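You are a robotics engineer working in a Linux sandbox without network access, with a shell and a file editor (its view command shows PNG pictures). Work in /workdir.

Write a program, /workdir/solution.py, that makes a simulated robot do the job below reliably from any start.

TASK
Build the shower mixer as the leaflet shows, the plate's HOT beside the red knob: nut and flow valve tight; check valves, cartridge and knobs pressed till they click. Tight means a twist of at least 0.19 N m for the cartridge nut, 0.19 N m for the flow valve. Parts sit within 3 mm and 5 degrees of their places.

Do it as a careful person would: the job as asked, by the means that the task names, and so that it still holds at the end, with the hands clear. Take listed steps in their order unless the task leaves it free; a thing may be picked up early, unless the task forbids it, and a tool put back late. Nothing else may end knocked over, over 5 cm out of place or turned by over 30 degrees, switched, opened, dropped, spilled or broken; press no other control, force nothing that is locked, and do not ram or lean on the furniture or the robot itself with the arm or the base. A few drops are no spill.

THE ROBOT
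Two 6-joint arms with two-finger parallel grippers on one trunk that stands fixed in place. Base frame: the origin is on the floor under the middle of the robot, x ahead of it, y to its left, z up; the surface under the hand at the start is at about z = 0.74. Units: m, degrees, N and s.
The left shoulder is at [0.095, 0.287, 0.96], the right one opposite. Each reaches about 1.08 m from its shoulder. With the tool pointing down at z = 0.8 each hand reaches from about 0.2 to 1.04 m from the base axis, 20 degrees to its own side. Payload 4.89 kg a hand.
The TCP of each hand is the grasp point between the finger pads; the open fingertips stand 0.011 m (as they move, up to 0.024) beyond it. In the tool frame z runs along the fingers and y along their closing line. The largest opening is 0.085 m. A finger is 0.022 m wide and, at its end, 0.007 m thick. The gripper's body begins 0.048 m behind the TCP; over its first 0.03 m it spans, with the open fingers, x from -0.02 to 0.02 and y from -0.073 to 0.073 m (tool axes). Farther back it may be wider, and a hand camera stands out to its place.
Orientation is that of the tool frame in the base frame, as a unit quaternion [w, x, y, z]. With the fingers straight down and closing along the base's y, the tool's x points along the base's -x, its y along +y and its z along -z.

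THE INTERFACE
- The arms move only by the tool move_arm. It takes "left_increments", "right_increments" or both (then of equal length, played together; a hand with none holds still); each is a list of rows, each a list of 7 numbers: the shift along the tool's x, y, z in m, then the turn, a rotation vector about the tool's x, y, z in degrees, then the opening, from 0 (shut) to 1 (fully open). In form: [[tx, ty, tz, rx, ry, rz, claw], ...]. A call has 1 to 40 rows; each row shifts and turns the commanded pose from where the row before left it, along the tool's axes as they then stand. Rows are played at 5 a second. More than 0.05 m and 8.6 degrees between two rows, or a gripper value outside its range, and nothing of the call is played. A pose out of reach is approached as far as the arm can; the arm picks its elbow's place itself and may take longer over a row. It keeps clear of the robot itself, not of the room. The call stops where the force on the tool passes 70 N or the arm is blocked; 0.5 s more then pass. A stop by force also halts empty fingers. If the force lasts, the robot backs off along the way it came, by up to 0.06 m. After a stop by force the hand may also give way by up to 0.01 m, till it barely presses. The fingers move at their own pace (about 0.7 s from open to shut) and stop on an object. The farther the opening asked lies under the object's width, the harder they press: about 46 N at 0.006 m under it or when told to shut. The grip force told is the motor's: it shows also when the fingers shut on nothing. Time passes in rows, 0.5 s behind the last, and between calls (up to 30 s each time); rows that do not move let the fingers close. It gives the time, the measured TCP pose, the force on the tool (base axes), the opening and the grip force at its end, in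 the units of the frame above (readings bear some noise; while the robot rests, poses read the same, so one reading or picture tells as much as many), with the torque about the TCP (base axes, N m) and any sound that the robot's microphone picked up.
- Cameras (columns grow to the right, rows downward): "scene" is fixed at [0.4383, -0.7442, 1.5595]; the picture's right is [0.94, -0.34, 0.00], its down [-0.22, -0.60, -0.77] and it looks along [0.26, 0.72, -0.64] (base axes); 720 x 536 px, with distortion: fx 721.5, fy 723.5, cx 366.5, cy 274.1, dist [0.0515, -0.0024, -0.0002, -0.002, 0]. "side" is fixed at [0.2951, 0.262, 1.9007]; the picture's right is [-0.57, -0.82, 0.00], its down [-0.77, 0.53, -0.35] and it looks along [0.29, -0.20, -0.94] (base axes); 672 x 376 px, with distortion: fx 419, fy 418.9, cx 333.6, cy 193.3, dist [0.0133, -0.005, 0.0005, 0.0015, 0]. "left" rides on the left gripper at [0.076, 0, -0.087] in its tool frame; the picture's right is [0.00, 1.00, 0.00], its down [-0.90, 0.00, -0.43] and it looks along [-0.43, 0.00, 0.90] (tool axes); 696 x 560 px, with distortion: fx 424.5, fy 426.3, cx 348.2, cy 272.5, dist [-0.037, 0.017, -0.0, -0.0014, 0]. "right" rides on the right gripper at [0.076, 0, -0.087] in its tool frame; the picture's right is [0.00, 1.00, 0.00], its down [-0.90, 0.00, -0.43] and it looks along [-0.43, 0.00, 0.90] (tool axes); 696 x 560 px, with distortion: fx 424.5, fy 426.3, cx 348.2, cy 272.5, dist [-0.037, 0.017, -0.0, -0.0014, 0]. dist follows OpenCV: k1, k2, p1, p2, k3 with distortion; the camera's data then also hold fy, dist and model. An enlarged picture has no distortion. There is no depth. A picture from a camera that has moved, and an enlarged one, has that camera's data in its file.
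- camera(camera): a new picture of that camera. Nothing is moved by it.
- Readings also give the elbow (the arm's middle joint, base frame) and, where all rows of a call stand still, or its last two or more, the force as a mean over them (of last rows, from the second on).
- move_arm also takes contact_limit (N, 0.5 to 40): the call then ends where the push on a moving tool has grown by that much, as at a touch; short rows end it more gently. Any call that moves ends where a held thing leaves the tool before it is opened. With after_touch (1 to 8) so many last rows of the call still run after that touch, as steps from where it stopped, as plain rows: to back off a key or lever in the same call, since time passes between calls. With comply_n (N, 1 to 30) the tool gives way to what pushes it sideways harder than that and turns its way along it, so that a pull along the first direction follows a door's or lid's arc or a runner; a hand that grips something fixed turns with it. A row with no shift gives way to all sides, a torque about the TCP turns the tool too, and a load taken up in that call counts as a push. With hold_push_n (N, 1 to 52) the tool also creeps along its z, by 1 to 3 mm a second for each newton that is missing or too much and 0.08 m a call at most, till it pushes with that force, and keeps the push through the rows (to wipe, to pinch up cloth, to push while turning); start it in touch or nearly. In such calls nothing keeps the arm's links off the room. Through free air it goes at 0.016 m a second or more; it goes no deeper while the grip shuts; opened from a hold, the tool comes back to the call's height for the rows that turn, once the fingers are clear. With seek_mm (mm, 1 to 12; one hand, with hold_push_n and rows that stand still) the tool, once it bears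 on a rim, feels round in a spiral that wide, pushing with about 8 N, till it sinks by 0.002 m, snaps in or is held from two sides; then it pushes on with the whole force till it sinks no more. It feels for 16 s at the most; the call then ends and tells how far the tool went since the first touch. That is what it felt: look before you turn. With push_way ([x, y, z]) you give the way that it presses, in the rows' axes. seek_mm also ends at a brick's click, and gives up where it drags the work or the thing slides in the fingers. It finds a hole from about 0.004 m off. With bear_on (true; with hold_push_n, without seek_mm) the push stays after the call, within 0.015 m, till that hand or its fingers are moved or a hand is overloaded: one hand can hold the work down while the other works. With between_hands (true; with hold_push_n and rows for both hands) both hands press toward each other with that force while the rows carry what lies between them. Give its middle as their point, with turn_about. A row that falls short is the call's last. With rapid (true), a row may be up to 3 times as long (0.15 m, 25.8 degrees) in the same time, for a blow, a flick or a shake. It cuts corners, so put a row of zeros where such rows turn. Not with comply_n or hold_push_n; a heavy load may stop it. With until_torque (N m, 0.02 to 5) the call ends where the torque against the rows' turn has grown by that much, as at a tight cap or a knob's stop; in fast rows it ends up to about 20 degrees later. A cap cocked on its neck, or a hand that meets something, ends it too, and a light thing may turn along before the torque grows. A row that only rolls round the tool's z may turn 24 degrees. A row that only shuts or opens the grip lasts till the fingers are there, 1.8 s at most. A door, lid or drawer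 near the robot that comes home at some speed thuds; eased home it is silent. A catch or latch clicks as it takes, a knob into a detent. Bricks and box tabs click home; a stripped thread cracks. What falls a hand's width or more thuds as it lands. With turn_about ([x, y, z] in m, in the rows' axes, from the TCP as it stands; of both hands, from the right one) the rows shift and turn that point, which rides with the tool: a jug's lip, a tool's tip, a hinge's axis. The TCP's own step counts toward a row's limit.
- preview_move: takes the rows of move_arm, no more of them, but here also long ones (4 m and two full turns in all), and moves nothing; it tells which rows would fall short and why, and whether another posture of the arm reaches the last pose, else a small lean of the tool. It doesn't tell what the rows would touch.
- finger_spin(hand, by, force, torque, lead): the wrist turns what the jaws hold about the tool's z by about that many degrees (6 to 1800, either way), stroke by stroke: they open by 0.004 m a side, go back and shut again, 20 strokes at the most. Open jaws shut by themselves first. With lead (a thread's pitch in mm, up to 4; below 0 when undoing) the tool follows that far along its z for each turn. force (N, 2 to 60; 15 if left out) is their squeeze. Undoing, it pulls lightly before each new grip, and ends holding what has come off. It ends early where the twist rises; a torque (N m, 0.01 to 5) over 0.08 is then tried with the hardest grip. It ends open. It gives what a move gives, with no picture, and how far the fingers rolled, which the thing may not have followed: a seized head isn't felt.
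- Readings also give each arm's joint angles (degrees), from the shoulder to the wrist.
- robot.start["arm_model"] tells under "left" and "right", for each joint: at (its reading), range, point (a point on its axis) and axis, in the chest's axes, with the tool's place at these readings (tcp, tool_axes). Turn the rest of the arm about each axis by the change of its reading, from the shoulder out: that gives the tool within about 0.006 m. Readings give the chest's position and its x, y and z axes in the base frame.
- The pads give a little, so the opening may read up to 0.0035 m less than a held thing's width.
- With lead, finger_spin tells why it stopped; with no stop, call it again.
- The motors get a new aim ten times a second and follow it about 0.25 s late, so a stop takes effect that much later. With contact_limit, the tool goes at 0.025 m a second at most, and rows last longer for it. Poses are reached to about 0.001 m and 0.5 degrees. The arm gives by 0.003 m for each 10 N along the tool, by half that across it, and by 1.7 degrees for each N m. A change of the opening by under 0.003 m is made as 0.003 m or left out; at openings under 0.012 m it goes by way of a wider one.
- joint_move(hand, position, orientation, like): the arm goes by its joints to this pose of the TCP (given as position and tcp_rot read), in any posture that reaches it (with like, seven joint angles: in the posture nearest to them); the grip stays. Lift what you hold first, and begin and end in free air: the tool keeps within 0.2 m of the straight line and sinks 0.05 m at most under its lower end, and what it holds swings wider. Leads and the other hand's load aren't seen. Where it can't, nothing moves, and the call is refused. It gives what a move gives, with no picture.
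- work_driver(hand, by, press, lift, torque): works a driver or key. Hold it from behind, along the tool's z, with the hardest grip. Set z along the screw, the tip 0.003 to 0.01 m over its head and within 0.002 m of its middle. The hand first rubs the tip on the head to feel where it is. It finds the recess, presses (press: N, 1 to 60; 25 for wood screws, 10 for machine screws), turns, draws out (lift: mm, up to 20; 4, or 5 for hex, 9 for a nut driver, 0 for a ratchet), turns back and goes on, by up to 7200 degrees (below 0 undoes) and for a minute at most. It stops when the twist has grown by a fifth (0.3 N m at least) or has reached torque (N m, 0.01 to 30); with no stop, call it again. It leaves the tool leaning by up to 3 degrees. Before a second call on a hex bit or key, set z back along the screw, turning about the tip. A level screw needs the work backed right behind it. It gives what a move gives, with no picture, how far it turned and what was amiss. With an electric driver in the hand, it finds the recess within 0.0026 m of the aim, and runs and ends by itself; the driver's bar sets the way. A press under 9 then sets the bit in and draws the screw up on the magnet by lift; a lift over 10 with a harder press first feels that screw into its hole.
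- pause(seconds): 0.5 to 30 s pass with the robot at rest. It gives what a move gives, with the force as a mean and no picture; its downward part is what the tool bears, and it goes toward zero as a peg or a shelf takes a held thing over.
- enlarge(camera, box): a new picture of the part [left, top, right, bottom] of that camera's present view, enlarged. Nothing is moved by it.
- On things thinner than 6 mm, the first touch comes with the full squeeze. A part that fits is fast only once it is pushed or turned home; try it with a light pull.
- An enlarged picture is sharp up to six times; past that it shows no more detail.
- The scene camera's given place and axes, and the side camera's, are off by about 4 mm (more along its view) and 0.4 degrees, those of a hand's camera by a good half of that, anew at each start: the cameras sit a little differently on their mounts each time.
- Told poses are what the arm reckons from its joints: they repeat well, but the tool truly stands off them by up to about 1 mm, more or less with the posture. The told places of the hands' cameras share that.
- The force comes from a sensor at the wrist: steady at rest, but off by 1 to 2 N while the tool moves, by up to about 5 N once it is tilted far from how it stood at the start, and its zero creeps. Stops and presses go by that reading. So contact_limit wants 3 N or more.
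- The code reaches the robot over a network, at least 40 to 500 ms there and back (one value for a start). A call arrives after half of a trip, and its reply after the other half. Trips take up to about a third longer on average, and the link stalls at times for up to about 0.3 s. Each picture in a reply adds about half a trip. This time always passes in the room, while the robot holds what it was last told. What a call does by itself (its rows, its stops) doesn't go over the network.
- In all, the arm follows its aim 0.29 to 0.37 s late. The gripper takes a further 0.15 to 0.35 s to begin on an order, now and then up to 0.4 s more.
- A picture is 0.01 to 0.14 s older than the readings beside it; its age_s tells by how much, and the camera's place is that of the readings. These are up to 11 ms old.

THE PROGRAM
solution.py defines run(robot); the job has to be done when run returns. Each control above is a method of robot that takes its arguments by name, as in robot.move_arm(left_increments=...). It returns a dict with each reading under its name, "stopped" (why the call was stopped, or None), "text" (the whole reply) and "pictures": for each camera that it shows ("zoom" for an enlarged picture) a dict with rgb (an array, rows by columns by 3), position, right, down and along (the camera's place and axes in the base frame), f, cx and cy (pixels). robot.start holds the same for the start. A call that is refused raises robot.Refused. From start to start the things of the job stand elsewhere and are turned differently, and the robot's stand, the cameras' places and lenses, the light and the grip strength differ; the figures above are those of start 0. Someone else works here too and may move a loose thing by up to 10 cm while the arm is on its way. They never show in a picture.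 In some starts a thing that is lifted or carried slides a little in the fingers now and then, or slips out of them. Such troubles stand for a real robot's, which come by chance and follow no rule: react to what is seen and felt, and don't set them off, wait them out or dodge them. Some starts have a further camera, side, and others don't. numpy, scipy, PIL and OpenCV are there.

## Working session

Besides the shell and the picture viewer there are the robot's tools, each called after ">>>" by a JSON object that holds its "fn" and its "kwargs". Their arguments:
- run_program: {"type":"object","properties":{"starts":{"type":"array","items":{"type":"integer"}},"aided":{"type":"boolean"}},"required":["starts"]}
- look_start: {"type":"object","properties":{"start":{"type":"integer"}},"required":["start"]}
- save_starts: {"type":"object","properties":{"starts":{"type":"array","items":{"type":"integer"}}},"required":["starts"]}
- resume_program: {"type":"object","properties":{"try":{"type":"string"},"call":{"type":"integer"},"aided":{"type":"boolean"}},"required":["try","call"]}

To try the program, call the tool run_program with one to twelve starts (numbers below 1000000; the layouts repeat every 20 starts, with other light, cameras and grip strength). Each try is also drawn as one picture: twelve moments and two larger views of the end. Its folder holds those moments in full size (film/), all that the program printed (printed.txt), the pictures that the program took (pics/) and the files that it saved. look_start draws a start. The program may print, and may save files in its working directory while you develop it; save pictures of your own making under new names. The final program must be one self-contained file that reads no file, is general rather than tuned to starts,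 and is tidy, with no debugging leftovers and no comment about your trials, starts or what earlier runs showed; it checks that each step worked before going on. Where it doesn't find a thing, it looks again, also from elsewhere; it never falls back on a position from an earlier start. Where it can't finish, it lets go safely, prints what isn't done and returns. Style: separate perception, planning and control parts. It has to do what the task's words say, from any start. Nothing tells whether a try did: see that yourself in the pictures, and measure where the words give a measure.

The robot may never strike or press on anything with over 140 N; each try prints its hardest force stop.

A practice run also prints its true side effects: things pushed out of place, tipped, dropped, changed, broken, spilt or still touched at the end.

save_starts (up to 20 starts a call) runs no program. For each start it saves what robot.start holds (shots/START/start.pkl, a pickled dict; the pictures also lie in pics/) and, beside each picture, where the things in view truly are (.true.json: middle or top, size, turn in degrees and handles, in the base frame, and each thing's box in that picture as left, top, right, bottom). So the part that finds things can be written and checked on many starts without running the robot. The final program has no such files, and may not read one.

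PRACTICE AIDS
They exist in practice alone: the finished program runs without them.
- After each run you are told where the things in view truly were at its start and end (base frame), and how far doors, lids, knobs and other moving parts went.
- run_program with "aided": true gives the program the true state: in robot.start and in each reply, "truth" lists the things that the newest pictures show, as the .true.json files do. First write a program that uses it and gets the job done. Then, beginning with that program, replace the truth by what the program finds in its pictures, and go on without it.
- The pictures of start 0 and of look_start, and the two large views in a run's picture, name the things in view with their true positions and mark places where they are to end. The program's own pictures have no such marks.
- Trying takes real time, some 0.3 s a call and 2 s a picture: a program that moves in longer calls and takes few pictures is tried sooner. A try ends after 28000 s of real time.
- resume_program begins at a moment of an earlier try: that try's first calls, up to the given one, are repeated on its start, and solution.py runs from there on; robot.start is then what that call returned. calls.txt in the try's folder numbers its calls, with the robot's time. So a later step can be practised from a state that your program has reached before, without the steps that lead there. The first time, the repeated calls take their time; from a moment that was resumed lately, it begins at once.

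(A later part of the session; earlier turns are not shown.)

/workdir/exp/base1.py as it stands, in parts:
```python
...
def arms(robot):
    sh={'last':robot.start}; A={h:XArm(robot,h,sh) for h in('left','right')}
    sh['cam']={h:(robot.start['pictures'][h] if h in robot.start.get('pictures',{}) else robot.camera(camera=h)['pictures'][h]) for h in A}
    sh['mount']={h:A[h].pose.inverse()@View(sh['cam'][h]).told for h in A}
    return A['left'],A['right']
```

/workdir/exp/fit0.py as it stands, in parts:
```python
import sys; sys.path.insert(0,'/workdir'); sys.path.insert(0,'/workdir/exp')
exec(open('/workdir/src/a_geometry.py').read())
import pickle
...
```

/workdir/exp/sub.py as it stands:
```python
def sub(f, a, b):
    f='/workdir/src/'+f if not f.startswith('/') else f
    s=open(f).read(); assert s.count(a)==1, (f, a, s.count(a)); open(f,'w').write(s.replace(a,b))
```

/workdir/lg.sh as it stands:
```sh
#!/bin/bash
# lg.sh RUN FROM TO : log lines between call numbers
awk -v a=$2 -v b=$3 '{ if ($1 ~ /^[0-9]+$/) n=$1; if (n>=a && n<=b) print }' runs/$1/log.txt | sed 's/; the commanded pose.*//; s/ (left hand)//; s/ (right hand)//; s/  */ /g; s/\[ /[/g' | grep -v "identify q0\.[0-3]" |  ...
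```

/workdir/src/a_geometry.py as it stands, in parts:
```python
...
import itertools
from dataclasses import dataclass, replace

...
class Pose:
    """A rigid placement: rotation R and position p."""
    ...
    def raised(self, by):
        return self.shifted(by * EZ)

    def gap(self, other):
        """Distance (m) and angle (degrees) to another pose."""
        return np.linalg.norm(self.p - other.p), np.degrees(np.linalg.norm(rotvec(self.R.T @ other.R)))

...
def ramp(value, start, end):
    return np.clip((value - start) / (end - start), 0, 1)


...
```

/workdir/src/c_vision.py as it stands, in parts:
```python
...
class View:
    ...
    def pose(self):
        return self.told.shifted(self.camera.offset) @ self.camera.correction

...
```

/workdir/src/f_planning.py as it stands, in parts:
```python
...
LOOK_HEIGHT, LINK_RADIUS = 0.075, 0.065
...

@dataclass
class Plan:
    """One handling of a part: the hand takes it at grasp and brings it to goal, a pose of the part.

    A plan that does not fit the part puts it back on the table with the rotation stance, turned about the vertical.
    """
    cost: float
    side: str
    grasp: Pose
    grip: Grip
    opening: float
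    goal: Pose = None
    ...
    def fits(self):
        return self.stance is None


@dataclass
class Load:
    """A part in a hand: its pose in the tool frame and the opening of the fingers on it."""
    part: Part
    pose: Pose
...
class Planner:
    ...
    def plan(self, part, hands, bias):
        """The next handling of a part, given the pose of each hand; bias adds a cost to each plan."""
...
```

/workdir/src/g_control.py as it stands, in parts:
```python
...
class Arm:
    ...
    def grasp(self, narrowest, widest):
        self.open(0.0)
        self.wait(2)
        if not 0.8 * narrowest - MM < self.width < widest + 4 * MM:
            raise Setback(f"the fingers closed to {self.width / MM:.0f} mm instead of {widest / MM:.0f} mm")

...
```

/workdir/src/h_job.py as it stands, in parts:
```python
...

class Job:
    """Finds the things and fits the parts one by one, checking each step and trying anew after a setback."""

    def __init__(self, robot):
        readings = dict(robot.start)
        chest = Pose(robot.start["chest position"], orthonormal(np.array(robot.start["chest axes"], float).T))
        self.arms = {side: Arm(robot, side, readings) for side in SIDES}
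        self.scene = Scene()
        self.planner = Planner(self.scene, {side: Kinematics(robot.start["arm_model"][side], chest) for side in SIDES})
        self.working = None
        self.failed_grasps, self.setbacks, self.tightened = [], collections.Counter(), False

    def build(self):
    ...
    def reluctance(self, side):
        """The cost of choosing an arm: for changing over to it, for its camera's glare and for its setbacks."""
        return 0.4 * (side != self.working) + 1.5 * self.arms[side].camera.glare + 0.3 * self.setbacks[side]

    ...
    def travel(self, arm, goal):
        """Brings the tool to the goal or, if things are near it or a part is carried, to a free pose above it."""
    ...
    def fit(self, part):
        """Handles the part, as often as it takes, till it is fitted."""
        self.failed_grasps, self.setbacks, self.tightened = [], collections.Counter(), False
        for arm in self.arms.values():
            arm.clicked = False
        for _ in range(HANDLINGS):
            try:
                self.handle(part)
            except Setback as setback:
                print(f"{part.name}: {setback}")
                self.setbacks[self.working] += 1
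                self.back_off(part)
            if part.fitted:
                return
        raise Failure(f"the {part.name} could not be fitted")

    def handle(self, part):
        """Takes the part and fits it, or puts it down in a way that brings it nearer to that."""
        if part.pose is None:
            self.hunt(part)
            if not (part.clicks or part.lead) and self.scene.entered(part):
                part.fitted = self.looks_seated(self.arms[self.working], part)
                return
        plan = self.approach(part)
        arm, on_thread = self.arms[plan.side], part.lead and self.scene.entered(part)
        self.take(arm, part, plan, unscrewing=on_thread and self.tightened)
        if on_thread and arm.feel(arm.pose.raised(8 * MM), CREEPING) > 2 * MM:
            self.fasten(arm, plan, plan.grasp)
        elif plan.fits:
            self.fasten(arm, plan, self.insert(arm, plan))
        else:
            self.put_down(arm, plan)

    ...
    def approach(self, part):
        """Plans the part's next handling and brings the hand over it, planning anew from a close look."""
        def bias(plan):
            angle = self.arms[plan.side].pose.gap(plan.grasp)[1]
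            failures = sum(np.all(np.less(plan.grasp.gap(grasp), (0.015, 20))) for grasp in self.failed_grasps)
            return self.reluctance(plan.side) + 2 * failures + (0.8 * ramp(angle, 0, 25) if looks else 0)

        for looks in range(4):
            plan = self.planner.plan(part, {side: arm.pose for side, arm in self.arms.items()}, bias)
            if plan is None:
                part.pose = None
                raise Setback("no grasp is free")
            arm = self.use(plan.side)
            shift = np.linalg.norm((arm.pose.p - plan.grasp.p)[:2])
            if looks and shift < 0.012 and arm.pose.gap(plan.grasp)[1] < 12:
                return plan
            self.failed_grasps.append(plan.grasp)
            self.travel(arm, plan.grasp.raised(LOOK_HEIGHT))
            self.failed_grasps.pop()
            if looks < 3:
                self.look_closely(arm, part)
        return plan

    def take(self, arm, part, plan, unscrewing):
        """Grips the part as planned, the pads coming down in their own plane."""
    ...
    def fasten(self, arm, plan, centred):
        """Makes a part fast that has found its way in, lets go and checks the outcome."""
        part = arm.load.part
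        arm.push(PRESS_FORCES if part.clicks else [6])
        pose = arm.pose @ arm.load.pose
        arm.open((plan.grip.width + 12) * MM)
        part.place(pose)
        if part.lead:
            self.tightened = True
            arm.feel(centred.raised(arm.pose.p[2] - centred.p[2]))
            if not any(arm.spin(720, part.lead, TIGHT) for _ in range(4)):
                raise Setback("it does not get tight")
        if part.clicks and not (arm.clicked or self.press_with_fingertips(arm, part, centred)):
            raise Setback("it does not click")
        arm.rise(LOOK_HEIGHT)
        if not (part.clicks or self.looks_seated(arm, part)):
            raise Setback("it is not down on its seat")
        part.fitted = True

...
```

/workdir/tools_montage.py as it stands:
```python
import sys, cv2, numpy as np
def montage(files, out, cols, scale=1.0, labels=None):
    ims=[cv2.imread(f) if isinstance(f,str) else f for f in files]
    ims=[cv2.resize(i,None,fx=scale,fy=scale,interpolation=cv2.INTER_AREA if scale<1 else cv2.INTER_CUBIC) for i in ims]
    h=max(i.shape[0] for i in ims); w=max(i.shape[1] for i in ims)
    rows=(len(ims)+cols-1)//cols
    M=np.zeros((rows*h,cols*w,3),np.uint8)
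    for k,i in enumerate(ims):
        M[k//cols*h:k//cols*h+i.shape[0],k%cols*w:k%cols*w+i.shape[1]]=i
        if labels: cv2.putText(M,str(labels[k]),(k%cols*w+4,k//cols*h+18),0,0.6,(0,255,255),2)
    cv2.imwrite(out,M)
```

View /workdir/runs/031_start36/film.png

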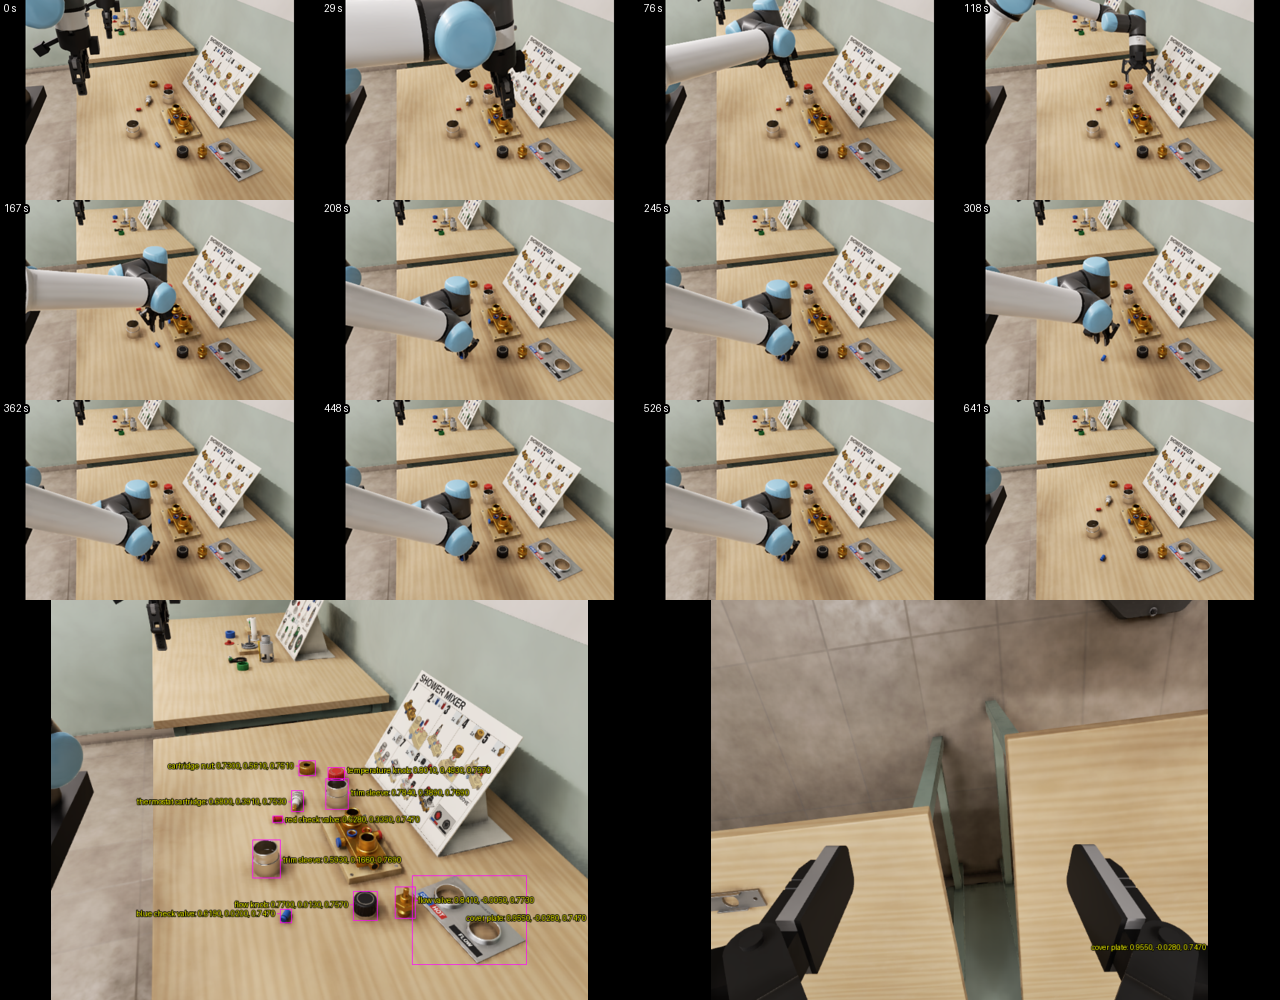

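```bash
cd /workdir && cat exp/sub.py && ./lg.sh 031_start104 39 75 200 | cut -c1-220
```

```text
def sub(f, a, b):
    f='/workdir/src/'+f if not f.startswith('/') else f
    s=open(f).read(); assert s.count(a)==1, (f, a, s.count(a)); open(f,'w').write(s.replace(a,b))
39 144s l travel<tour<calibrate incr=29 p[706.9 -85.2 903.6] y49 t30 F[0.3 -0.4 0.2] w85.1 
 fit f0040_008_calibrate q0.88 [777. 2.5 738.6] y-1 t0.0 moved[-3. 2.3 -1.4] 0.9deg 
body [778.2 -1.8 740. ] y-1 t0.0 leaflet [891.7 -31.3 740.5] y-4 t27.0 {'left': (array([0., 0., -0.]), array([-3.5, -0.4, -3. ])), 'right': (array([0. , 0.4, 0. ]), array([0.4, -1.6, -1. ]))}
 blue check valve [585.3 -145.8 746.7] y-164 t90.0
 red check valve [638.3 68.1 746.7] y-129 t90.0
 cartridge [640.2 -114.4 753. ] y110 t90.0
 cartridge nut [642.3 311.8 740. ] y-114 t0.0
 flow valve [838.6 -176. 740. ] y176 t0.0
 cartridge's sleeve [954.8 346.1 740. ] y69 t0.0
 flow valve's sleeve [647.7 213. 740. ] y-26 t0.0
 cover plate [897. -375. 740.] y-71 t0.0
 red knob [922.8 259. 740. ] y-147 t0.0
 black knob [718.5 -245.7 740. ] y14 t0.0
=== blue check valve call 40 real 203 cpu 48
 plan blue check valve at [585.3 -145.8 746.7] y-164 t90.0: right cost8.3 fits=False grip13.4 grasp [561.3 -152.8 766.8] y16 t40 goal [500. -130. 740.] y-140 t0.0 cpu0.8
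41 173s l travel<park<use incr=40 p[481.2 429.4 1052.3] y13 t8 F[0.2 -0.7 -0.4] w85.1 
42 177s l travel<park<use incr=15 p[399.4 619.8 1100.5] y0 t0 F[-0.7 0. 0. ] w85.1 
43 185s r travel<approach<handle incr=35 p[560.8 -152.4 849.6] y16 t40 F[1.3 -0.2 0.2] w85.1 
 fit f0045_009_identify q0.79 [585.6 -145.3 746.7] y-164 t90.0 moved[0.3 0.5 0. ] 0.3deg 78 59 79 58 27 29 28 27
 plan blue check valve at [585.6 -145.3 746.7] y-164 t90.0: right cost8.3 fits=False grip13.4 grasp [561.6 -152.5 766.8] y16 t40 goal [500. -130. 740.] y-140 t0.0 cpu0.7
46 190s r wait<open<take incr=1 p[560.8 -152.5 849.6] y16 t40 F[1.3 -0.1 0.1] w27.6 
47 192s r take<handle<fit incr=2 p[560.8 -152.5 849.7] y16 t40 F[1.2 -0.1 0. ] w27.6 
48 197s r feel<take<handle incr=22 limi=4.0 p[561.7 -152.3 767.7] y17 t40 F[1. 0.3 0.4] w27.6 
49 199s r wait<open<grasp incr=1 p[561.7 -152.3 767.8] y17 t40 F[0.6 0.2 0.5] w0.0 
50 200s r wait<grasp<take incr=2 p[561.7 -152.3 767.8] y17 t40 F[0.8 0.1 0.4] w0.0 
>>> blue check valve: the fingers closed to 0 mm instead of 13 mm
51 202s r rise<back_off<fit incr=5 p[561.4 -152.6 828. ] y17 t40 F[1.1 0.4 -0.2] w0.0 
52 204s r travel<tour<examine incr=2 p[561.3 -152.7 840.6] y17 t40 F[1.2 0.2 -0.3] w0.0 
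53 207s r travel<tour<examine incr=12 p[529.8 -169.6 949. ] y28 t5 F[0.1 -0.3 -0.1] w84.7 
55 212s r travel<tour<examine incr=16 p[477.6 -44.3 897.5] y-52 t30 F[-0.6 -1. 0.5] w84.7 
57 220s r travel<tour<examine incr=29 p[603. -282.9 892.8] y108 t30 F[1.5 0.8 0.4] w84.7 
59 229s r travel<tour<visit incr=17 p[607.2 -235.9 856.3] y19 t5 F[0.3 0.1 0.1] w84.7 
 fit f0060_010_identify q0.84 [624. -232. 746.7] y-174 t90.0 moved[0.2 0.2 0. ] 2.8deg 84 61 23 22 24 23
 EXAMINE 51 blue check valve near [561.7 -151.9 767.8] -> [624. -232. 746.7] y-174 t90.0 table=True cpu5
 plan blue check valve at [624. -232. 746.7] y-174 t90.0: right cost8.3 fits=False grip13.4 grasp [599.1 -234.7 766.8] y6 t40 goal [560. -220. 740.] y-160 t0.0 cpu0.9
61 234s r travel<approach<handle incr=12 p[599.6 -235.5 843.3] y6 t40 F[1.1 -0.1 0.3] w84.7 
 fit f0063_011_identify q0.82 [624. -231.9 746.7] y-174 t90.0 moved[0. 0.1 0. ] 0.1deg 82 62 82 62 29 28 28 28
 plan blue check valve at [624. -231.9 746.7] y-174 t90.0: right cost8.3 fits=False grip13.4 grasp [599.1 -234.6 766.8] y6 t40 goal [560. -220. 740.] y-160 t0.0 cpu0.9
64 240s r wait<open<take incr=1 p[599.7 -235.5 843.2] y6 t40 F[1. -0.4 0.5] w26.9 
65 242s r take<handle<fit incr=2 p[599.5 -234.5 843.2] y6 t40 F[0.7 -0.3 0.2] w26.9 
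66 247s r feel<take<handle incr=21 limi=4.0 p[598.5 -234.2 766.5] y6 t40 F[0.7 -0.3 0.4] w26.9 
67 248s r wait<open<grasp incr=1 p[598.5 -234.3 766.5] y6 t40 F[0.8 0. 0.1] w14.0 
68 250s r wait<grasp<take incr=2 p[598.5 -234.3 766.5] y6 t40 F[1. -0.1 0. ] w14.0 
69 255s r travel<put_down<handle incr=20 p[578.1 -213.5 778.8] y20 t50 F[-0.6 -0.4 0.4] w14.0 
70 256s r feel<put_down<handle incr=2 limi=4.0 p[578.1 -213.6 777.7] y20 t50 F[-0.1 -0.5 0.7] w14.0 
 fit f0071_012_fit_in_hand q0.66 [560.1 -220.2 752.2] y-160 t0.7 moved[0.7 0.2 -0. ] 0.6deg 
72 259s r feel<put_down<handle incr=3 limi=4.0 p[578.2 -213.7 773.2] y20 t50 F[0. -0.8 0.3] w14.0 
73 261s r feel<put_down<handle incr=8 limi=4.0 p[577.9 -213.6 765.2] y20 t50 F[-0.5 -0.4 1.1] w14.0 @ 7: touch
74 262s r feel<put_down<handle incr=4 limi=4.0 p[577.9 -213.6 765.2] y20 t50 F[-0.3 -0.3 0.6] w14.0 @ 3: touch
75 264s r wait<open<put_down incr=1 p[577.9 -213.6 765.2] y20 t50 F[-0.4 -0.4 0.8] w27.3 
```

```bash
cd /workdir && ./lg.sh 031_start127 125 245 170 | cut -c1-190
```

```text
125 346s l travel<park<use incr=8 p[399.7 619.5 1101.3] y0 t0 F[0.8 0.4 0.2] w85.2 
126 355s r travel<approach<handle incr=40 p[733.6 -166.9 933.1] y36 t14 F[0.1 -0.1 0.2] w85.2 
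127 360s r travel<approach<handle incr=19 p[891.8 47.3 850.9] y53 t20 F[0.3 0.3 0.7] w85.2 
 fit f0129_019_identify q0.81 [910.5 69.1 753. ] y-125 t90.0 moved[0.5 -1.4 0. ] 2.3deg 81 19 81 13 21 21
 plan cartridge at [910.5 69.1 753. ] y-125 t90.0: right cost12.1 fits=False grip26 grasp [897.9 50.9 771.4] y55 t20 goal [608. 51.2 753. ] y-120 t90.0 cpu0.9
130 365s r wait<open<take incr=1 p[891.9 47.1 850.9] y53 t20 F[0.1 0.7 0.4] w39.9 
131 366s r take<handle<fit incr=2 p[895.5 51.2 851.4] y55 t20 F[0. 0.2 0.6] w39.9 
132 371s r feel<take<handle incr=21 limi=4.0 p[898.4 51.1 772.6] y55 t20 F[0.3 0.4 0.6] w39.9 
133 372s r wait<open<grasp incr=1 p[898.5 51.1 772.6] y55 t20 F[0.4 0.2 0.5] w26.0 
134 373s r wait<grasp<take incr=2 p[898.4 51.1 772.6] y55 t20 F[0.4 0.5 0.6] w26.0 
135 380s r travel<put_down<handle incr=32 p[596.2 34. 785.4] y60 t20 F[0.7 0.7 0. ] w26.0 
136 382s r feel<put_down<handle incr=2 limi=4.0 p[596.1 34.2 785.2] y60 t20 F[0.7 0.1 -0.2] w26.0 
 fit f0137_020_fit_in_hand q0.77 [607.4 51.9 765.9] y-120 t89.8 moved[-0.6 -0.2 0.3] 0.3deg 
138 383s r feel<put_down<handle incr=3 limi=4.0 p[597. 34. 780.5] y60 t21 F[-0.1 0.4 0.1] w26.0 
139 385s r feel<put_down<handle incr=9 limi=4.0 p[597.4 33.6 772.7] y61 t20 F[0.5 0. 1.3] w26.0 @ 8: touch
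140 387s r feel<put_down<handle incr=5 limi=4.0 p[596.8 33.8 772.8] y61 t20 F[0.6 0.6 1.2] w26.0 @ 3: touch
141 388s r wait<open<put_down incr=1 p[596.8 33.8 772.8] y61 t20 F[0.2 0.5 0.6] w39.6 
142 389s r rise<put_down<handle incr=3 p[596.4 33.6 803. ] y61 t20 F[0.2 0.2 -0.4] w39.9 
 plan cartridge at [607.8 51.7 753. ] y-120 t90.0: right cost7.2 fits=False grip26 grasp [591.3 23. 767.7] y60 t40 goal [590. 20. 740.] y140 t0.0 cpu1.1
143 392s r travel<approach<handle incr=2 p[596.4 33.4 835.3] y61 t20 F[0.2 0.4 0.1] w39.9 
144 394s r travel<approach<handle incr=6 p[590.1 23.7 843. ] y60 t40 F[0.4 0.8 0.2] w85.2 
 fit f0146_021_identify q0.81 [605.7 53.2 753. ] y-120 t90.0 moved[-2. 1.4 0. ] 0.2deg 81 19 81 19
 plan cartridge at [605.7 53.2 753. ] y-120 t90.0: right cost7.2 fits=False grip26 grasp [589.2 24.4 767.7] y60 t40 goal [590. 20. 740.] y140 t0.0 cpu1.1
147 399s r wait<open<take incr=1 p[590.2 23.6 842.8] y60 t40 F[0.4 1. 0.2] w39.6 
148 400s r take<handle<fit incr=2 p[588. 24.7 842.8] y60 t40 F[0.6 0.9 0.1] w39.6 
149 405s r feel<take<handle incr=20 limi=4.0 p[588.1 25.2 768.2] y60 t40 F[-0.1 0.4 0.7] w39.6 
150 406s r wait<open<grasp incr=1 p[588.1 25.2 768.3] y60 t40 F[-0.1 0.8 1.3] w25.7 
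151 407s r wait<grasp<take incr=2 p[588.1 25.2 768.3] y60 t40 F[0.2 0.9 1.5] w25.7 
152 416s r travel<put_down<handle incr=40 p[601. 11.1 787.6] y-40 t50 F[0.4 0.4 -0.7] w25.7 
153 417s r feel<put_down<handle incr=2 limi=4.0 p[600.7 11.1 785.6] y-40 t50 F[0.2 0.4 -0.2] w25.7 
 fit f0154_022_fit_in_hand q0.52 [587.4 23.1 751.9] y140 t4.1 moved[-1.2 1.1 -0.4] 4.3deg 
155 419s r feel<put_down<handle incr=3 limi=4.0 p[601.6 9.4 782.7] y-40 t46 F[0.2 0.5 -0.8] w25.7 
156 421s r feel<put_down<handle incr=8 limi=4.0 p[601.4 9.8 774.6] y-40 t46 F[0.3 0.7 1.6] w25.7 @ 7: touch
157 422s r wait<open<put_down incr=1 p[601.4 9.8 774.5] y-40 t46 F[0.4 0.2 0.4] w40.5 
158 424s r rise<put_down<handle incr=3 p[601.7 9.6 804.6] y-40 t46 F[-0.1 0.4 -0.5] w40.5 
 plan cartridge at [589.7 20.3 740. ] y140 t0.0: left cost0.3 fits=True grip18 grasp [589.7 20.3 800.3] y-40 t0 goal [795.2 137.7 780. ] y-178 t0.0 cpu2.6
159 428s r travel<park<use incr=2 p[601.5 9.7 836.2] y-40 t46 F[0.3 0.4 -0.5] w40.5 
160 437s r travel<park<use incr=40 p[428.8 -521.4 1060.9] y-6 t7 F[0.4 0.4 0. ] w85.2 
161 439s r travel<park<use incr=8 p[398.7 -618.9 1100.8] y-0 t0 F[0.5 0.7 0. ] w85.2 
162 448s l travel<approach<handle incr=40 p[571.9 75.9 904.2] y-36 t0 F[0.5 1.1 0.3] w85.2 
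163 450s l travel<approach<handle incr=5 p[589.7 21. 881.4] y-40 t0 F[0.5 0.7 0.6] w85.2 
 fit f0165_023_identify q0.83 [591.1 18.4 740. ] y116 t0.0 moved[0.3 0. 0. ] 0.0deg 83 83 83 83
 plan cartridge at [591.1 18.4 740. ] y116 t0.0: left cost0.3 fits=True grip18 grasp [591.1 18.4 800.4] y-34 t0 goal [795.2 137.7 780. ] y152 t0.0 cpu2.2
166 456s l wait<open<take incr=1 p[589.7 21. 880.6] y-40 t0 F[0.2 0.8 0.7] w32.0 
167 457s l take<handle<fit incr=2 p[591.2 19.2 880.7] y-34 t0 F[0.6 1.1 0.6] w32.0 
168 462s l feel<take<handle incr=21 limi=4.0 p[591.5 19. 800.8] y-34 t0 F[0.4 0. 1. ] w32.0 
169 463s l wait<open<grasp incr=1 p[591.4 19. 800.8] y-34 t0 F[0.4 0.4 1.2] w18.0 
170 464s l wait<grasp<take incr=2 p[591.4 19. 800.8] y-34 t0 F[0.8 0.7 1.4] w18.0 
171 470s l travel<insert<handle incr=24 p[795.1 137.8 881. ] y2 t0 F[0.1 0.1 0.2] w17.7 
172 471s l feel<insert<handle incr=2 limi=4.0 p[795.5 137.6 881. ] y2 t0 F[1.6 0. 2.7] w17.7 
 fit f0173_024_fit_in_hand q0.38 [788.8 135.8 820.5] y13 t6.1 moved[-2.9 -1.1 0.1] 6.0deg 
 fit f0173_025_fit_in_hand q0.38 [798.9 134.9 822.3] y171 t20.6 moved[-9.1 -0.9 -0.2] 20.8deg 
>>> cartridge: it will not go in as it is held
174 473s l wait<back_off<fit incr=4 p[795.5 137.6 881. ] y2 t0 F[1.6 0.1 3.1] w17.7 
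175 480s l travel<set_aside<back_off incr=30 p[589.9 17.9 853.8] y2 t0 F[1.2 1. 0.9] w0.0 @ 30: the held thing left the tool
176 482s l rise<back_off<fit incr=5 p[589.5 18.4 914.2] y2 t0 F[1.3 0.5 0.3] w0.0 
177 483s l travel<tour<examine incr=2 p[589.5 18.5 919. ] y2 t0 F[1.3 0.6 0.2] w0.0 
178 487s l travel<tour<examine incr=9 p[561.3 39.3 948.4] y-37 t5 F[1.4 0. 1.1] w84.8 
180 491s l travel<tour<examine incr=16 p[651.9 140.1 897.6] y-117 t29 F[0.3 0.2 1.4] w84.8 
182 498s l travel<tour<examine incr=29 p[613. 39.1 949.4] y43 t26 F[1.2 1.1 1.7] w84.8 
184 506s l travel<tour<visit incr=17 p[522.5 -2.3 887.2] y-42 t6 F[0.7 0.1 1.7] w84.8 
 fit f0185_026_identify q0.81 [562.4 9.1 753. ] y-146 t90.0 moved[-0.3 0.7 0. ] 0.1deg 81 16 29 17
 EXAMINE 176 cartridge near [589.9 17.9 853.5] -> [562.4 9.1 753. ] y-146 t90.0 table=True cpu6
 plan cartridge at [562.4 9.1 753. ] y-146 t90.0: right cost7.2 fits=False grip26 grasp [535.1 -9.6 767.7] y34 t40 goal [530. -10. 740.] y160 t0.0 cpu1.0
186 517s l travel<park<use incr=40 p[414.3 548.8 1079.3] y-5 t1 F[1.1 0.5 0.3] w84.8 
187 519s l travel<park<use incr=6 p[400.2 619.6 1100.5] y-0 t0 F[0.5 -0.2 0.6] w84.8 
188 528s r travel<approach<handle incr=40 p[519.6 -67. 873.8] y31 t36 F[-0.2 -0.4 1. ] w85.2 
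189 530s r travel<approach<handle incr=5 p[533.3 -9.5 849.3] y35 t40 F[0.3 -0.2 1.3] w85.2 
 fit f0191_027_identify q0.80 [562.6 8.7 753. ] y-146 t90.0 moved[0.1 -0.3 0. ] 0.2deg 80 17 80 17
 plan cartridge at [562.6 8.7 753. ] y-146 t90.0: right cost7.2 fits=False grip26 grasp [535.2 -9.9 767.7] y34 t40 goal [530. -10. 740.] y160 t0.0 cpu1.0
192 534s r wait<open<take incr=1 p[533.8 -9.6 849.3] y35 t40 F[-0.1 -0.6 0.7] w40.5 
193 535s r take<handle<fit incr=2 p[533.8 -9.6 849.3] y35 t40 F[0.2 -0.8 0.9] w40.5 
194 540s r feel<take<handle incr=22 limi=4.0 p[534.4 -9.1 767.2] y34 t40 F[0.3 0.3 1.8] w40.5 
195 542s r wait<open<grasp incr=1 p[534.4 -9.1 767.2] y34 t40 F[-0.1 0. 1.5] w0.0 
196 543s r wait<grasp<take incr=2 p[534.4 -9.1 767.2] y34 t40 F[0.3 0.1 1.4] w0.0 
>>> cartridge: the fingers closed to 0 mm instead of 26 mm
197 545s r rise<back_off<fit incr=5 p[534.2 -9.5 827.1] y34 t40 F[0.3 0.3 0.2] w0.0 
198 546s r travel<tour<examine incr=2 p[534.5 -9.4 838.6] y34 t40 F[0.4 0.3 0.1] w0.0 
199 550s r travel<tour<examine incr=12 p[508.5 -32. 948.8] y41 t6 F[0.4 0.1 -0.2] w85.2 
201 555s r travel<tour<examine incr=16 p[605.3 -126.5 897.7] y121 t30 F[-0.2 0.9 0. ] w85.2 
203 562s r travel<tour<examine incr=29 p[559.4 -28.3 948.7] y-39 t26 F[0.6 0.3 -0.4] w85.2 
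205 569s r travel<tour<visit incr=17 p[439.1 1.6 887.1] y48 t5 F[0.6 -0.5 0.8] w85.2 
 fit f0206_028_identify q0.79 [479.9 -5.7 753. ] y149 t90.0 moved[0.4 1.1 0. ] 0.7deg 79 18 17 15
 EXAMINE 197 cartridge near [535.4 -9.4 766.7] -> [479.9 -5.7 753. ] y149 t90.0 table=True cpu5
 plan cartridge at [479.9 -5.7 753. ] y149 t90.0: left cost7.2 fits=False grip26 grasp [451.6 11.5 767.7] y-31 t40 goal [530. 20. 740.] y-180 t0.0 cpu1.1
207 580s r travel<park<use incr=40 p[404.5 -561.1 1082.2] y5 t1 F[0.4 0.6 -0.3] w85.2 
208 582s r travel<park<use incr=5 p[398.7 -619.6 1100.9] y-0 t0 F[0.7 0.8 0.7] w85.2 
209 591s l travel<approach<handle incr=40 p[457.4 68.7 875.7] y-28 t36 F[0.2 2.1 -1.7] w84.8 
210 592s l travel<approach<handle incr=5 p[452.2 11.7 849.7] y-31 t40 F[0.3 1.9 -1.4] w84.8 
 fit f0212_029_identify q0.80 [479.1 -5.8 753. ] y149 t90.0 moved[0.3 -0.1 0. ] 0.1deg 80 14 80 14 17 17 50 16
 plan cartridge at [479.1 -5.8 753. ] y149 t90.0: left cost7.2 fits=False grip26 grasp [450.7 11.4 767.7] y-31 t40 goal [530. 20. 740.] y-180 t0.0 cpu1.0
213 598s l wait<open<take incr=1 p[452.2 11.9 849.6] y-31 t40 F[0.2 1.6 -1.7] w40.5 
214 599s l take<handle<fit incr=2 p[451. 11.8 849.6] y-31 t40 F[0.2 1.6 -1.5] w40.5 
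215 604s l feel<take<handle incr=22 limi=4.0 p[450.9 11.1 768.2] y-31 t40 F[0.1 1.5 -1.6] w40.5 
216 605s l wait<open<grasp incr=1 p[450.9 11.1 768.3] y-31 t40 F[0.5 1.4 -1.4] w25.7 
217 606s l wait<grasp<take incr=2 p[450.9 11.1 768.3] y-31 t40 F[0.2 1.6 -1. ] w25.7 
218 612s l travel<put_down<handle incr=21 p[545.9 20. 791.9] y0 t50 F[0.1 -1.5 15.3] w25.2 
219 612s l feel<put_down<handle incr=3 limi=4.0 p[545.6 20.4 791.9] y-0 t50 F[0.5 -1.7 5.6] w25.2 @ 2: touch
 fit f0220_030_fit_in_hand q0.18 [527.7 21.7 759. ] y-1 t7.5 moved[1.7 1.2 0. ] 7.4deg 
 fit f0220_031_fit_in_hand q0.22 [528.4 19.2 766. ] y12 t9.0 moved[3.2 0. 6.8] 9.1deg 
221 614s l feel<put_down<handle incr=4 limi=4.0 p[545.8 20.3 791.9] y-0 t50 F[1.2 -1.2 4.1] w25.2 @ 2: touch
222 615s l feel<put_down<handle incr=4 limi=4.0 p[545.8 20.3 791.9] y0 t50 F[0.9 -1.3 4.9] w25.2 @ 2: touch
223 616s l feel<put_down<handle incr=14 limi=4.0 p[545.9 20.5 791.9] y-0 t50 F[0.8 -1.4 3.9] w25.2 @ 3: touch
224 617s l feel<put_down<handle incr=14 limi=4.0 p[545.9 20.5 791.9] y-0 t50 F[0.7 -1.5 4.1] w25.2 @ 3: touch
225 619s l wait<open<put_down incr=1 p[545.9 20.5 791.9] y0 t50 F[0.9 -1.3 4.1] w39.9 
226 620s l rise<put_down<handle incr=3 p[545.8 19.9 822. ] y0 t50 F[1.3 -1.3 3.5] w39.9 
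 plan cartridge at [531. 20.5 740. ] y-180 t0.0: left cost0.3 fits=True grip18 grasp [531. 20.5 800.4] y-45 t0 goal [795.2 137.7 780. ] y-133 t0.0 cpu2.6
227 624s l travel<approach<handle incr=2 p[546. 19.9 836.4] y0 t50 F[1.3 -1.2 3.3] w39.9 
228 628s l travel<approach<handle incr=12 p[530.7 20.7 876.1] y-45 t0 F[1.1 0.2 0.7] w85.2 
 fit f0231_033_identify q0.85 [533.7 21.7 753. ] y1 t90.0 moved[0.3 0. 0. ] 0.5deg 85 17
 plan cartridge at [533.7 21.7 753. ] y1 t90.0: left cost7.2 fits=False grip26 grasp [566.8 22.4 767.7] y1 t40 goal [590. 20. 740.] y0 t0.0 cpu1.1
232 634s l travel<approach<handle incr=11 p[567. 23.1 846.9] y1 t40 F[0.8 -1.2 2.8] w85.2 
 fit f0234_034_identify q0.84 [533.6 21.7 753. ] y1 t90.0 moved[-0.1 -0.1 0. ] 0.1deg 84 21 84 16 23 20
 plan cartridge at [533.6 21.7 753. ] y1 t90.0: left cost7.2 fits=False grip26 grasp [566.7 22.4 767.7] y1 t40 goal [590. 20. 740.] y0 t0.0 cpu1.2
235 639s l wait<open<take incr=1 p[567.1 23.1 846.9] y1 t40 F[0.8 -1.3 3.1] w39.6 
236 640s l take<handle<fit incr=2 p[567.2 21.7 846.8] y1 t40 F[1.2 -0.5 3.3] w39.6 
237 645s l feel<take<handle incr=21 limi=4.0 p[566.7 22.3 768.7] y2 t40 F[1.1 -0.8 3.5] w39.6 
238 646s l wait<open<grasp incr=1 p[566.6 22.3 768.8] y2 t40 F[1.3 -0.9 3.9] w25.7 
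239 648s l wait<grasp<take incr=2 p[566.6 22.3 768.8] y2 t40 F[1.7 -0.9 3.3] w25.7 
240 650s l travel<put_down<handle incr=20 p[570.1 21.8 795.3] y1 t6 F[0.5 0.7 0.1] w0.0 @ 11: the held thing left the tool
>>> cartridge: it slipped out of the fingers
241 652s l rise<back_off<fit incr=5 p[570.3 21.7 855.5] y1 t6 F[0.3 0.6 -0.6] w0.0 
242 654s l travel<tour<examine incr=2 p[570.2 21.6 868.7] y1 t6 F[0.5 0.4 -0.3] w0.0 
243 657s l travel<tour<examine incr=9 p[542.4 43. 948.9] y-38 t6 F[0.9 -0.5 0.5] w85.2 
245 661s l travel<tour<examine incr=16 p[635. 142.7 897.6] y-118 t30 F[0.4 0.2 1.2] w85.2 
```

```bash
cd /workdir/exp && python3 - <<'E'
from sub import sub
sub('a_geometry.py', 'from dataclasses import dataclass, replace', 'from dataclasses import dataclass, field, replace')
sub('f_planning.py', '''        return self.stance is None

''', '''        return self.stance is None

    def only_moves(self, pose):
        """Whether a part at this pose ends neither fitted nor nearer to upright."""
        return not self.fits and Pose(R=self.stance).tilt > pose.tilt - 25

''')
sub('h_job.py', '''class Job:
''', '''@dataclass
class History:
    """What has happened so far in the attempts to fit one part."""
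    failed_grasps: list = field(default_factory=list)
    setbacks: collections.Counter = field(default_factory=collections.Counter)
    mere_moves: int = 0
    tightened: bool = False


class Job:
''')
sub('h_job.py', '''        self.working = None
        self.failed_grasps, self.setbacks, self.tightened = [], collections.Counter(), False
''', '''        self.working, self.history = None, History()
''')
sub('h_job.py', '''        self.failed_grasps, self.setbacks, self.tightened = [], collections.Counter(), False
''', '''        self.history = History()
''')
sub('h_job.py', 'return 0.4 * (side != self.working) + 1.5 * self.arms[side].camera.glare + 0.3 * self.setbacks[side]',
 'return 0.4 * (side != self.working) + self.arms[side].camera.glare + 0.3 * self.history.setbacks[side]')
sub('h_job.py', 'self.setbacks[self.working] += 1', 'self.history.setbacks[self.working] += 1')
sub('h_job.py', '''        self.take(arm, part, plan, unscrewing=on_thread and self.tightened)
''', '''        self.history.mere_moves = self.history.mere_moves + 1 if plan.only_moves(part.pose) else 0
        self.take(arm, part, plan, unscrewing=on_thread and self.history.tightened)
''')
sub('h_job.py', '            self.tightened = True', '            self.history.tightened = True')
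sub('h_job.py', '''        def bias(plan):
            angle = self.arms[plan.side].pose.gap(plan.grasp)[1]
            failures = sum(np.all(np.less(plan.grasp.gap(grasp), (0.015, 20))) for grasp in self.failed_grasps)
            return self.reluctance(plan.side) + 2 * failures + (0.8 * ramp(angle, 0, 25) if looks else 0)
''', '''        history = self.history

        def bias(plan):
            turning = ramp(self.arms[plan.side].pose.gap(plan.grasp)[1], 0, 25) if looks else 0
            failures = sum(np.all(np.less(plan.grasp.gap(grasp), (0.015, 20))) for grasp in history.failed_grasps)
            stalling = history.mere_moves * plan.only_moves(part.pose)
            return self.reluctance(plan.side) + 0.8 * turning + 2 * failures + 3 * stalling
''')
sub('h_job.py', '''            self.failed_grasps.append(plan.grasp)
            self.travel(arm, plan.grasp.raised(LOOK_HEIGHT))
            self.failed_grasps.pop()
''', '''            history.failed_grasps.append(plan.grasp)
            self.travel(arm, plan.grasp.raised(LOOK_HEIGHT))
            history.failed_grasps.pop()
''')
sub('h_job.py', '        self.failed_grasps.append(plan.grasp)', '        self.history.failed_grasps.append(plan.grasp)')
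sub('h_job.py', '        self.failed_grasps.pop()', '        self.history.failed_grasps.pop()')
E
cd /workdir && grep -n "failed_grasps\|setbacks\|tightened" src/*.py exp/harness.py; ./mk.sh dev; cat exp/p15.py; cat exp/par.sh; ls exp
```

```text
src/h_job.py:16:    failed_grasps: list = field(default_factory=list)
src/h_job.py:17:    setbacks: collections.Counter = field(default_factory=collections.Counter)
src/h_job.py:19:    tightened: bool = False
src/h_job.py:53:        """The cost of choosing an arm: for changing over to it, for its camera's glare and for its setbacks."""
src/h_job.py:54:        return 0.4 * (side != self.working) + self.arms[side].camera.glare + 0.3 * self.history.setbacks[side]
src/h_job.py:214:                self.history.setbacks[self.working] += 1
src/h_job.py:230:        self.take(arm, part, plan, unscrewing=on_thread and self.history.tightened)
src/h_job.py:263:            failures = sum(np.all(np.less(plan.grasp.gap(grasp), (0.015, 20))) for grasp in history.failed_grasps)
src/h_job.py:276:            history.failed_grasps.append(plan.grasp)
src/h_job.py:278:            history.failed_grasps.pop()
src/h_job.py:285:        self.history.failed_grasps.append(plan.grasp)
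src/h_job.py:298:        self.history.failed_grasps.pop()
src/h_job.py:371:            self.history.tightened = True
from rv import *
d='/workdir/runs/028_start38'; sc=scene_from(d+'/exam0595.pkl'); q=sc.parts[7]
import glob
for n0 in (595,626):
    fs=[f for f in sorted(glob.glob(d+'/v*.pkl')) if int(f[-8:-4])>n0][:3]
    E=[Evidence(view_of(f)).without(sc.paperwork()) for f in fs]
    true=Pose([.63,-.046,.834],turn(EZ,-2)@turn(EY,-52)@turn(EZ,3))@Pose([0,0,-.007])
    for e in E[:2]:
        true,ql=fit_shape(e.view,q.shape,true,loose_freedoms(q,true),sc.solids(but=q)); print(pp(true),ql)
    m,R=stacked([true@Pose(q.shape.middle)]); rel=Relief(sc.things(but=q))
    print('true score',match(E,q.shape,m,R),m,rel.bears(q.shape,m,R))
    for tilt in (36,48,60):
        print(tilt,[('%.2f'%s,'%.0f/%.0f'%(p.gap(true)[0]*1e3,p.gap(true)[1])) for s,p in search(E,q.shape,tilt,lambda m,r:np.linalg.norm((m-sc.body.p)[:,:2],axis=1)<.15,rel)[:5]])
st=load(d+'/exam0595.pkl')['start']; chest=Pose(st['chest position'],np.array(st['chest axes']).T); pl=Planner(sc,{h:Kinematics(st['arm_model'][h],chest) for h in SIDES})
q.place(true); p=pl.plan(q,{h:Job.parking(h) for h in SIDES},lambda p:0); print(p and (p.cost,p.grip,p.grasp.tilt))
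#!/bin/bash
export OMP_NUM_THREADS=1
python3 $1 0 1 2 3 4 5 6 7 8 9 > ../tmp/a.txt 2>&1 & python3 $1 10 11 12 13 14 15 16 17 18 19 > ../tmp/b.txt 2>&1; wait; cat ../tmp/a.txt ../tmp/b.txt
base0.py
base1.py
base2.py
base3.py
c1.py
col.py
ds.py
e1.py
e10.py
e2.py
e3.py
e4.py
e5.py
e6.py
e7.py
e8.py
e9.py
expo.py
f1.py
f2.py
fit0.py
harness.py
lf.py
lib.py
m_body.py
m_body2.py
m_parts.py
meas.py
p1.py
p10.py
p11.py
p12.py
p13.py
p14.py
p14s.py
p15.py
p2.py
p3.py
p4.py
p5.py
p6.py
p7.py
p8.py
p9.py
par.sh
r1.py
rv.py
s1.py
s2.py
slides.py
sub.py
t1.py
t10.py
t2.py
t3.py
t4.py
t5.py
t6.py
t7.py
t8.py
t9.py
track.py
truth.py
v1.py
xbody.pkl
```

>>> {"fn": "run_program", "kwargs": {"starts": [36]}}

```text
start 36: the program ran to its end; ended at 1191 s after 393 calls; force stops 0; side effects: none; picture: runs/032_start36/film.png
truly, at the start (base frame, m): trim sleeve middle [0.593, 0.166, 0.769], turned 106.0 degrees; trim sleeve middle [0.784, 0.389, 0.769], turned 86.0 degrees; cover plate middle [0.955, -0.028, 0.747], turned -72.0 degrees; red check valve middle [0.628, 0.335, 0.747], turned -175.0 degrees; blue check valve middle [0.683, 0.079, 0.747], turned -67.0 degrees; thermostat cartridge middle [0.68, 0.391, 0.753], turned -104.0 degrees; cartridge nut middle [0.73, 0.561, 0.751], turned 5.0 degrees; flow valve middle [0.841, -0.005, 0.773], turned -80.0 degrees; temperature knob middle [0.801, 0.493, 0.757], turned 39.0 degrees; flow knob middle [0.77, 0.013, 0.757], turned -44.0 degrees
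truly, at the end (base frame, m): trim sleeve middle [0.794, 0.246, 0.809], turned 133.0 degrees; trim sleeve middle [0.805, 0.151, 0.809], turned 99.0 degrees; cover plate middle [0.799, 0.199, 0.821], turned -83.0 degrees; red check valve middle [0.816, 0.2, 0.792], turned -163.0 degrees; blue check valve middle [0.782, 0.196, 0.792], turned 67.0 degrees; thermostat cartridge middle [0.793, 0.246, 0.816], turned 64.0 degrees; cartridge nut middle [0.793, 0.246, 0.807], turned -53.0 degrees; flow valve middle [0.805, 0.151, 0.819], turned -82.0 degrees; temperature knob middle [0.794, 0.246, 0.853], turned 42.0 degrees; flow knob middle [0.805, 0.151, 0.853], turned -11.0 degrees
[337] red knob: the fingers closed to 0 mm instead of 44 mm
[390] black knob: fitted
```

```bash
cd /workdir && cp -r src old/src_022 && cd exp && cat rv.py lib.py | head -80; time OMP_NUM_THREADS=1 python3 p15.py
```

```text
from lib import *
def view_of(f):
    d=load(f); cam=Camera(); cam.correction=Pose(*d['cam'][:2]); cam.offset=d['cam'][2]; cam.table_tint=d['cam'][3]
    R=d['told'][1]
    pic=dict(rgb=cv2.imdecode(d['png'],1),right=R[:,0],down=R[:,1],along=R[:,2],position=d['told'][0],f=d['focal'][0],fy=d['focal'][1],cx=d['centre'][0],cy=d['centre'][1],dist=d['dist'])
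    v=View(pic,cam,[(Pose(p,R),lo,hi) for p,R,lo,hi in d['occ']]); v.truth=d['truth']; return v
def scene_from(f):
    d=load(f); sc=Scene(); up=lambda p: None if p is None else Pose(*p)
    sc.outline,sc.body,sc.leaflet=d['outline'],up(d['body']),up(d['leaflet'])
    for q,(p,ls,ft) in zip(sc.parts,d['parts']): q.pose,q.last_seen,q.fitted=up(p),ls,ft
    return sc
def pp(p): return 'None' if p is None else f"{p.p*1e3} y{bearing(p.axis) if 5 < p.tilt < 175 else wrapped(p.yaw):.0f} t{p.tilt:.1f}"
import sys,glob,pickle,time; sys.path.insert(0,'/workdir')
from tools_montage import montage
for _f in sorted(glob.glob('/workdir/src/*.py')): exec(compile(open(_f).read(),_f,'exec'))
def load(f): return pickle.load(open(f,'rb'))
def overlay(view,items,scale=1,crop=None):
    im=cv2.resize(view.rgb[:,:,::-1],None,fx=scale,fy=scale,interpolation=cv2.INTER_CUBIC)
    for shape,pose in items:
        s=EdgeSamples(view,shape,pose,shifts(1e-3,EX))
        if s.count==0: continue
        fine=max(1.0, 0.12 * MM * view.pixels_per_metre(pose.apply(shape.middle)))
        g,c=nearest_edges(view,s,fine)
        for p,rr,ww in zip(s.uv,g,c):
            cv2.circle(im,tuple(np.round((p+.5)*scale*8-4).astype(int)),9,(0,255,0) if abs(rr)<fine and ww>.3 else (255,0,255),-1,cv2.LINE_AA,3)
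    return im
np.set_printoptions(precision=2,suppress=True,linewidth=200)
[635.69 -45.26 830.11] y-176 t52.4 0.7399212508897898
[635.28 -45.03 829.64] y-176 t52.4 0.78912677626303
true score [0.73] [[ 0.63 -0.05  0.83]] [array([0.82]), array([0.86])]
36 [('0.43', '42/118'), ('0.43', '56/85'), ('0.40', '84/144'), ('0.40', '130/141'), ('0.39', '139/129')]
48 [('0.51', '107/163'), ('0.44', '149/168'), ('0.40', '68/85'), ('0.38', '72/145'), ('0.38', '137/170')]
60 [('0.65', '126/180'), ('0.41', '163/113'), ('0.40', '92/129'), ('0.39', '145/147'), ('0.38', '52/137')]
[635.4  -44.83 830.14] y-176 t52.3 0.755208161448371
[635.9  -45.45 829.46] y-176 t52.0 0.8252477710065423
true score [0.66] [[ 0.63 -0.05  0.83]] [array([0.82]), array([0.86])]
36 [('0.39', '101/143'), ('0.39', '32/134'), ('0.34', '13/171'), ('0.31', '113/147'), ('0.30', '44/59')]
48 [('0.39', '49/139'), ('0.35', '134/148'), ('0.33', '84/118'), ('0.29', '84/115'), ('0.28', '61/156')]
60 [('0.33', '119/147'), ('0.32', '31/164'), ('0.32', '34/178'), ('0.30', '91/146'), ('0.30', '49/166')]
(np.float64(7.599999999999998), Grip(width=58.8, low=4, high=13, tips=3.6, y=48.0, spins=(-30, -15, 0, 15, 30, 150, 165, 180, 195, 210)), np.float64(127.99377726315727))
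real	0m8.570s
user	0m7.606s
sys	0m0.877s
```

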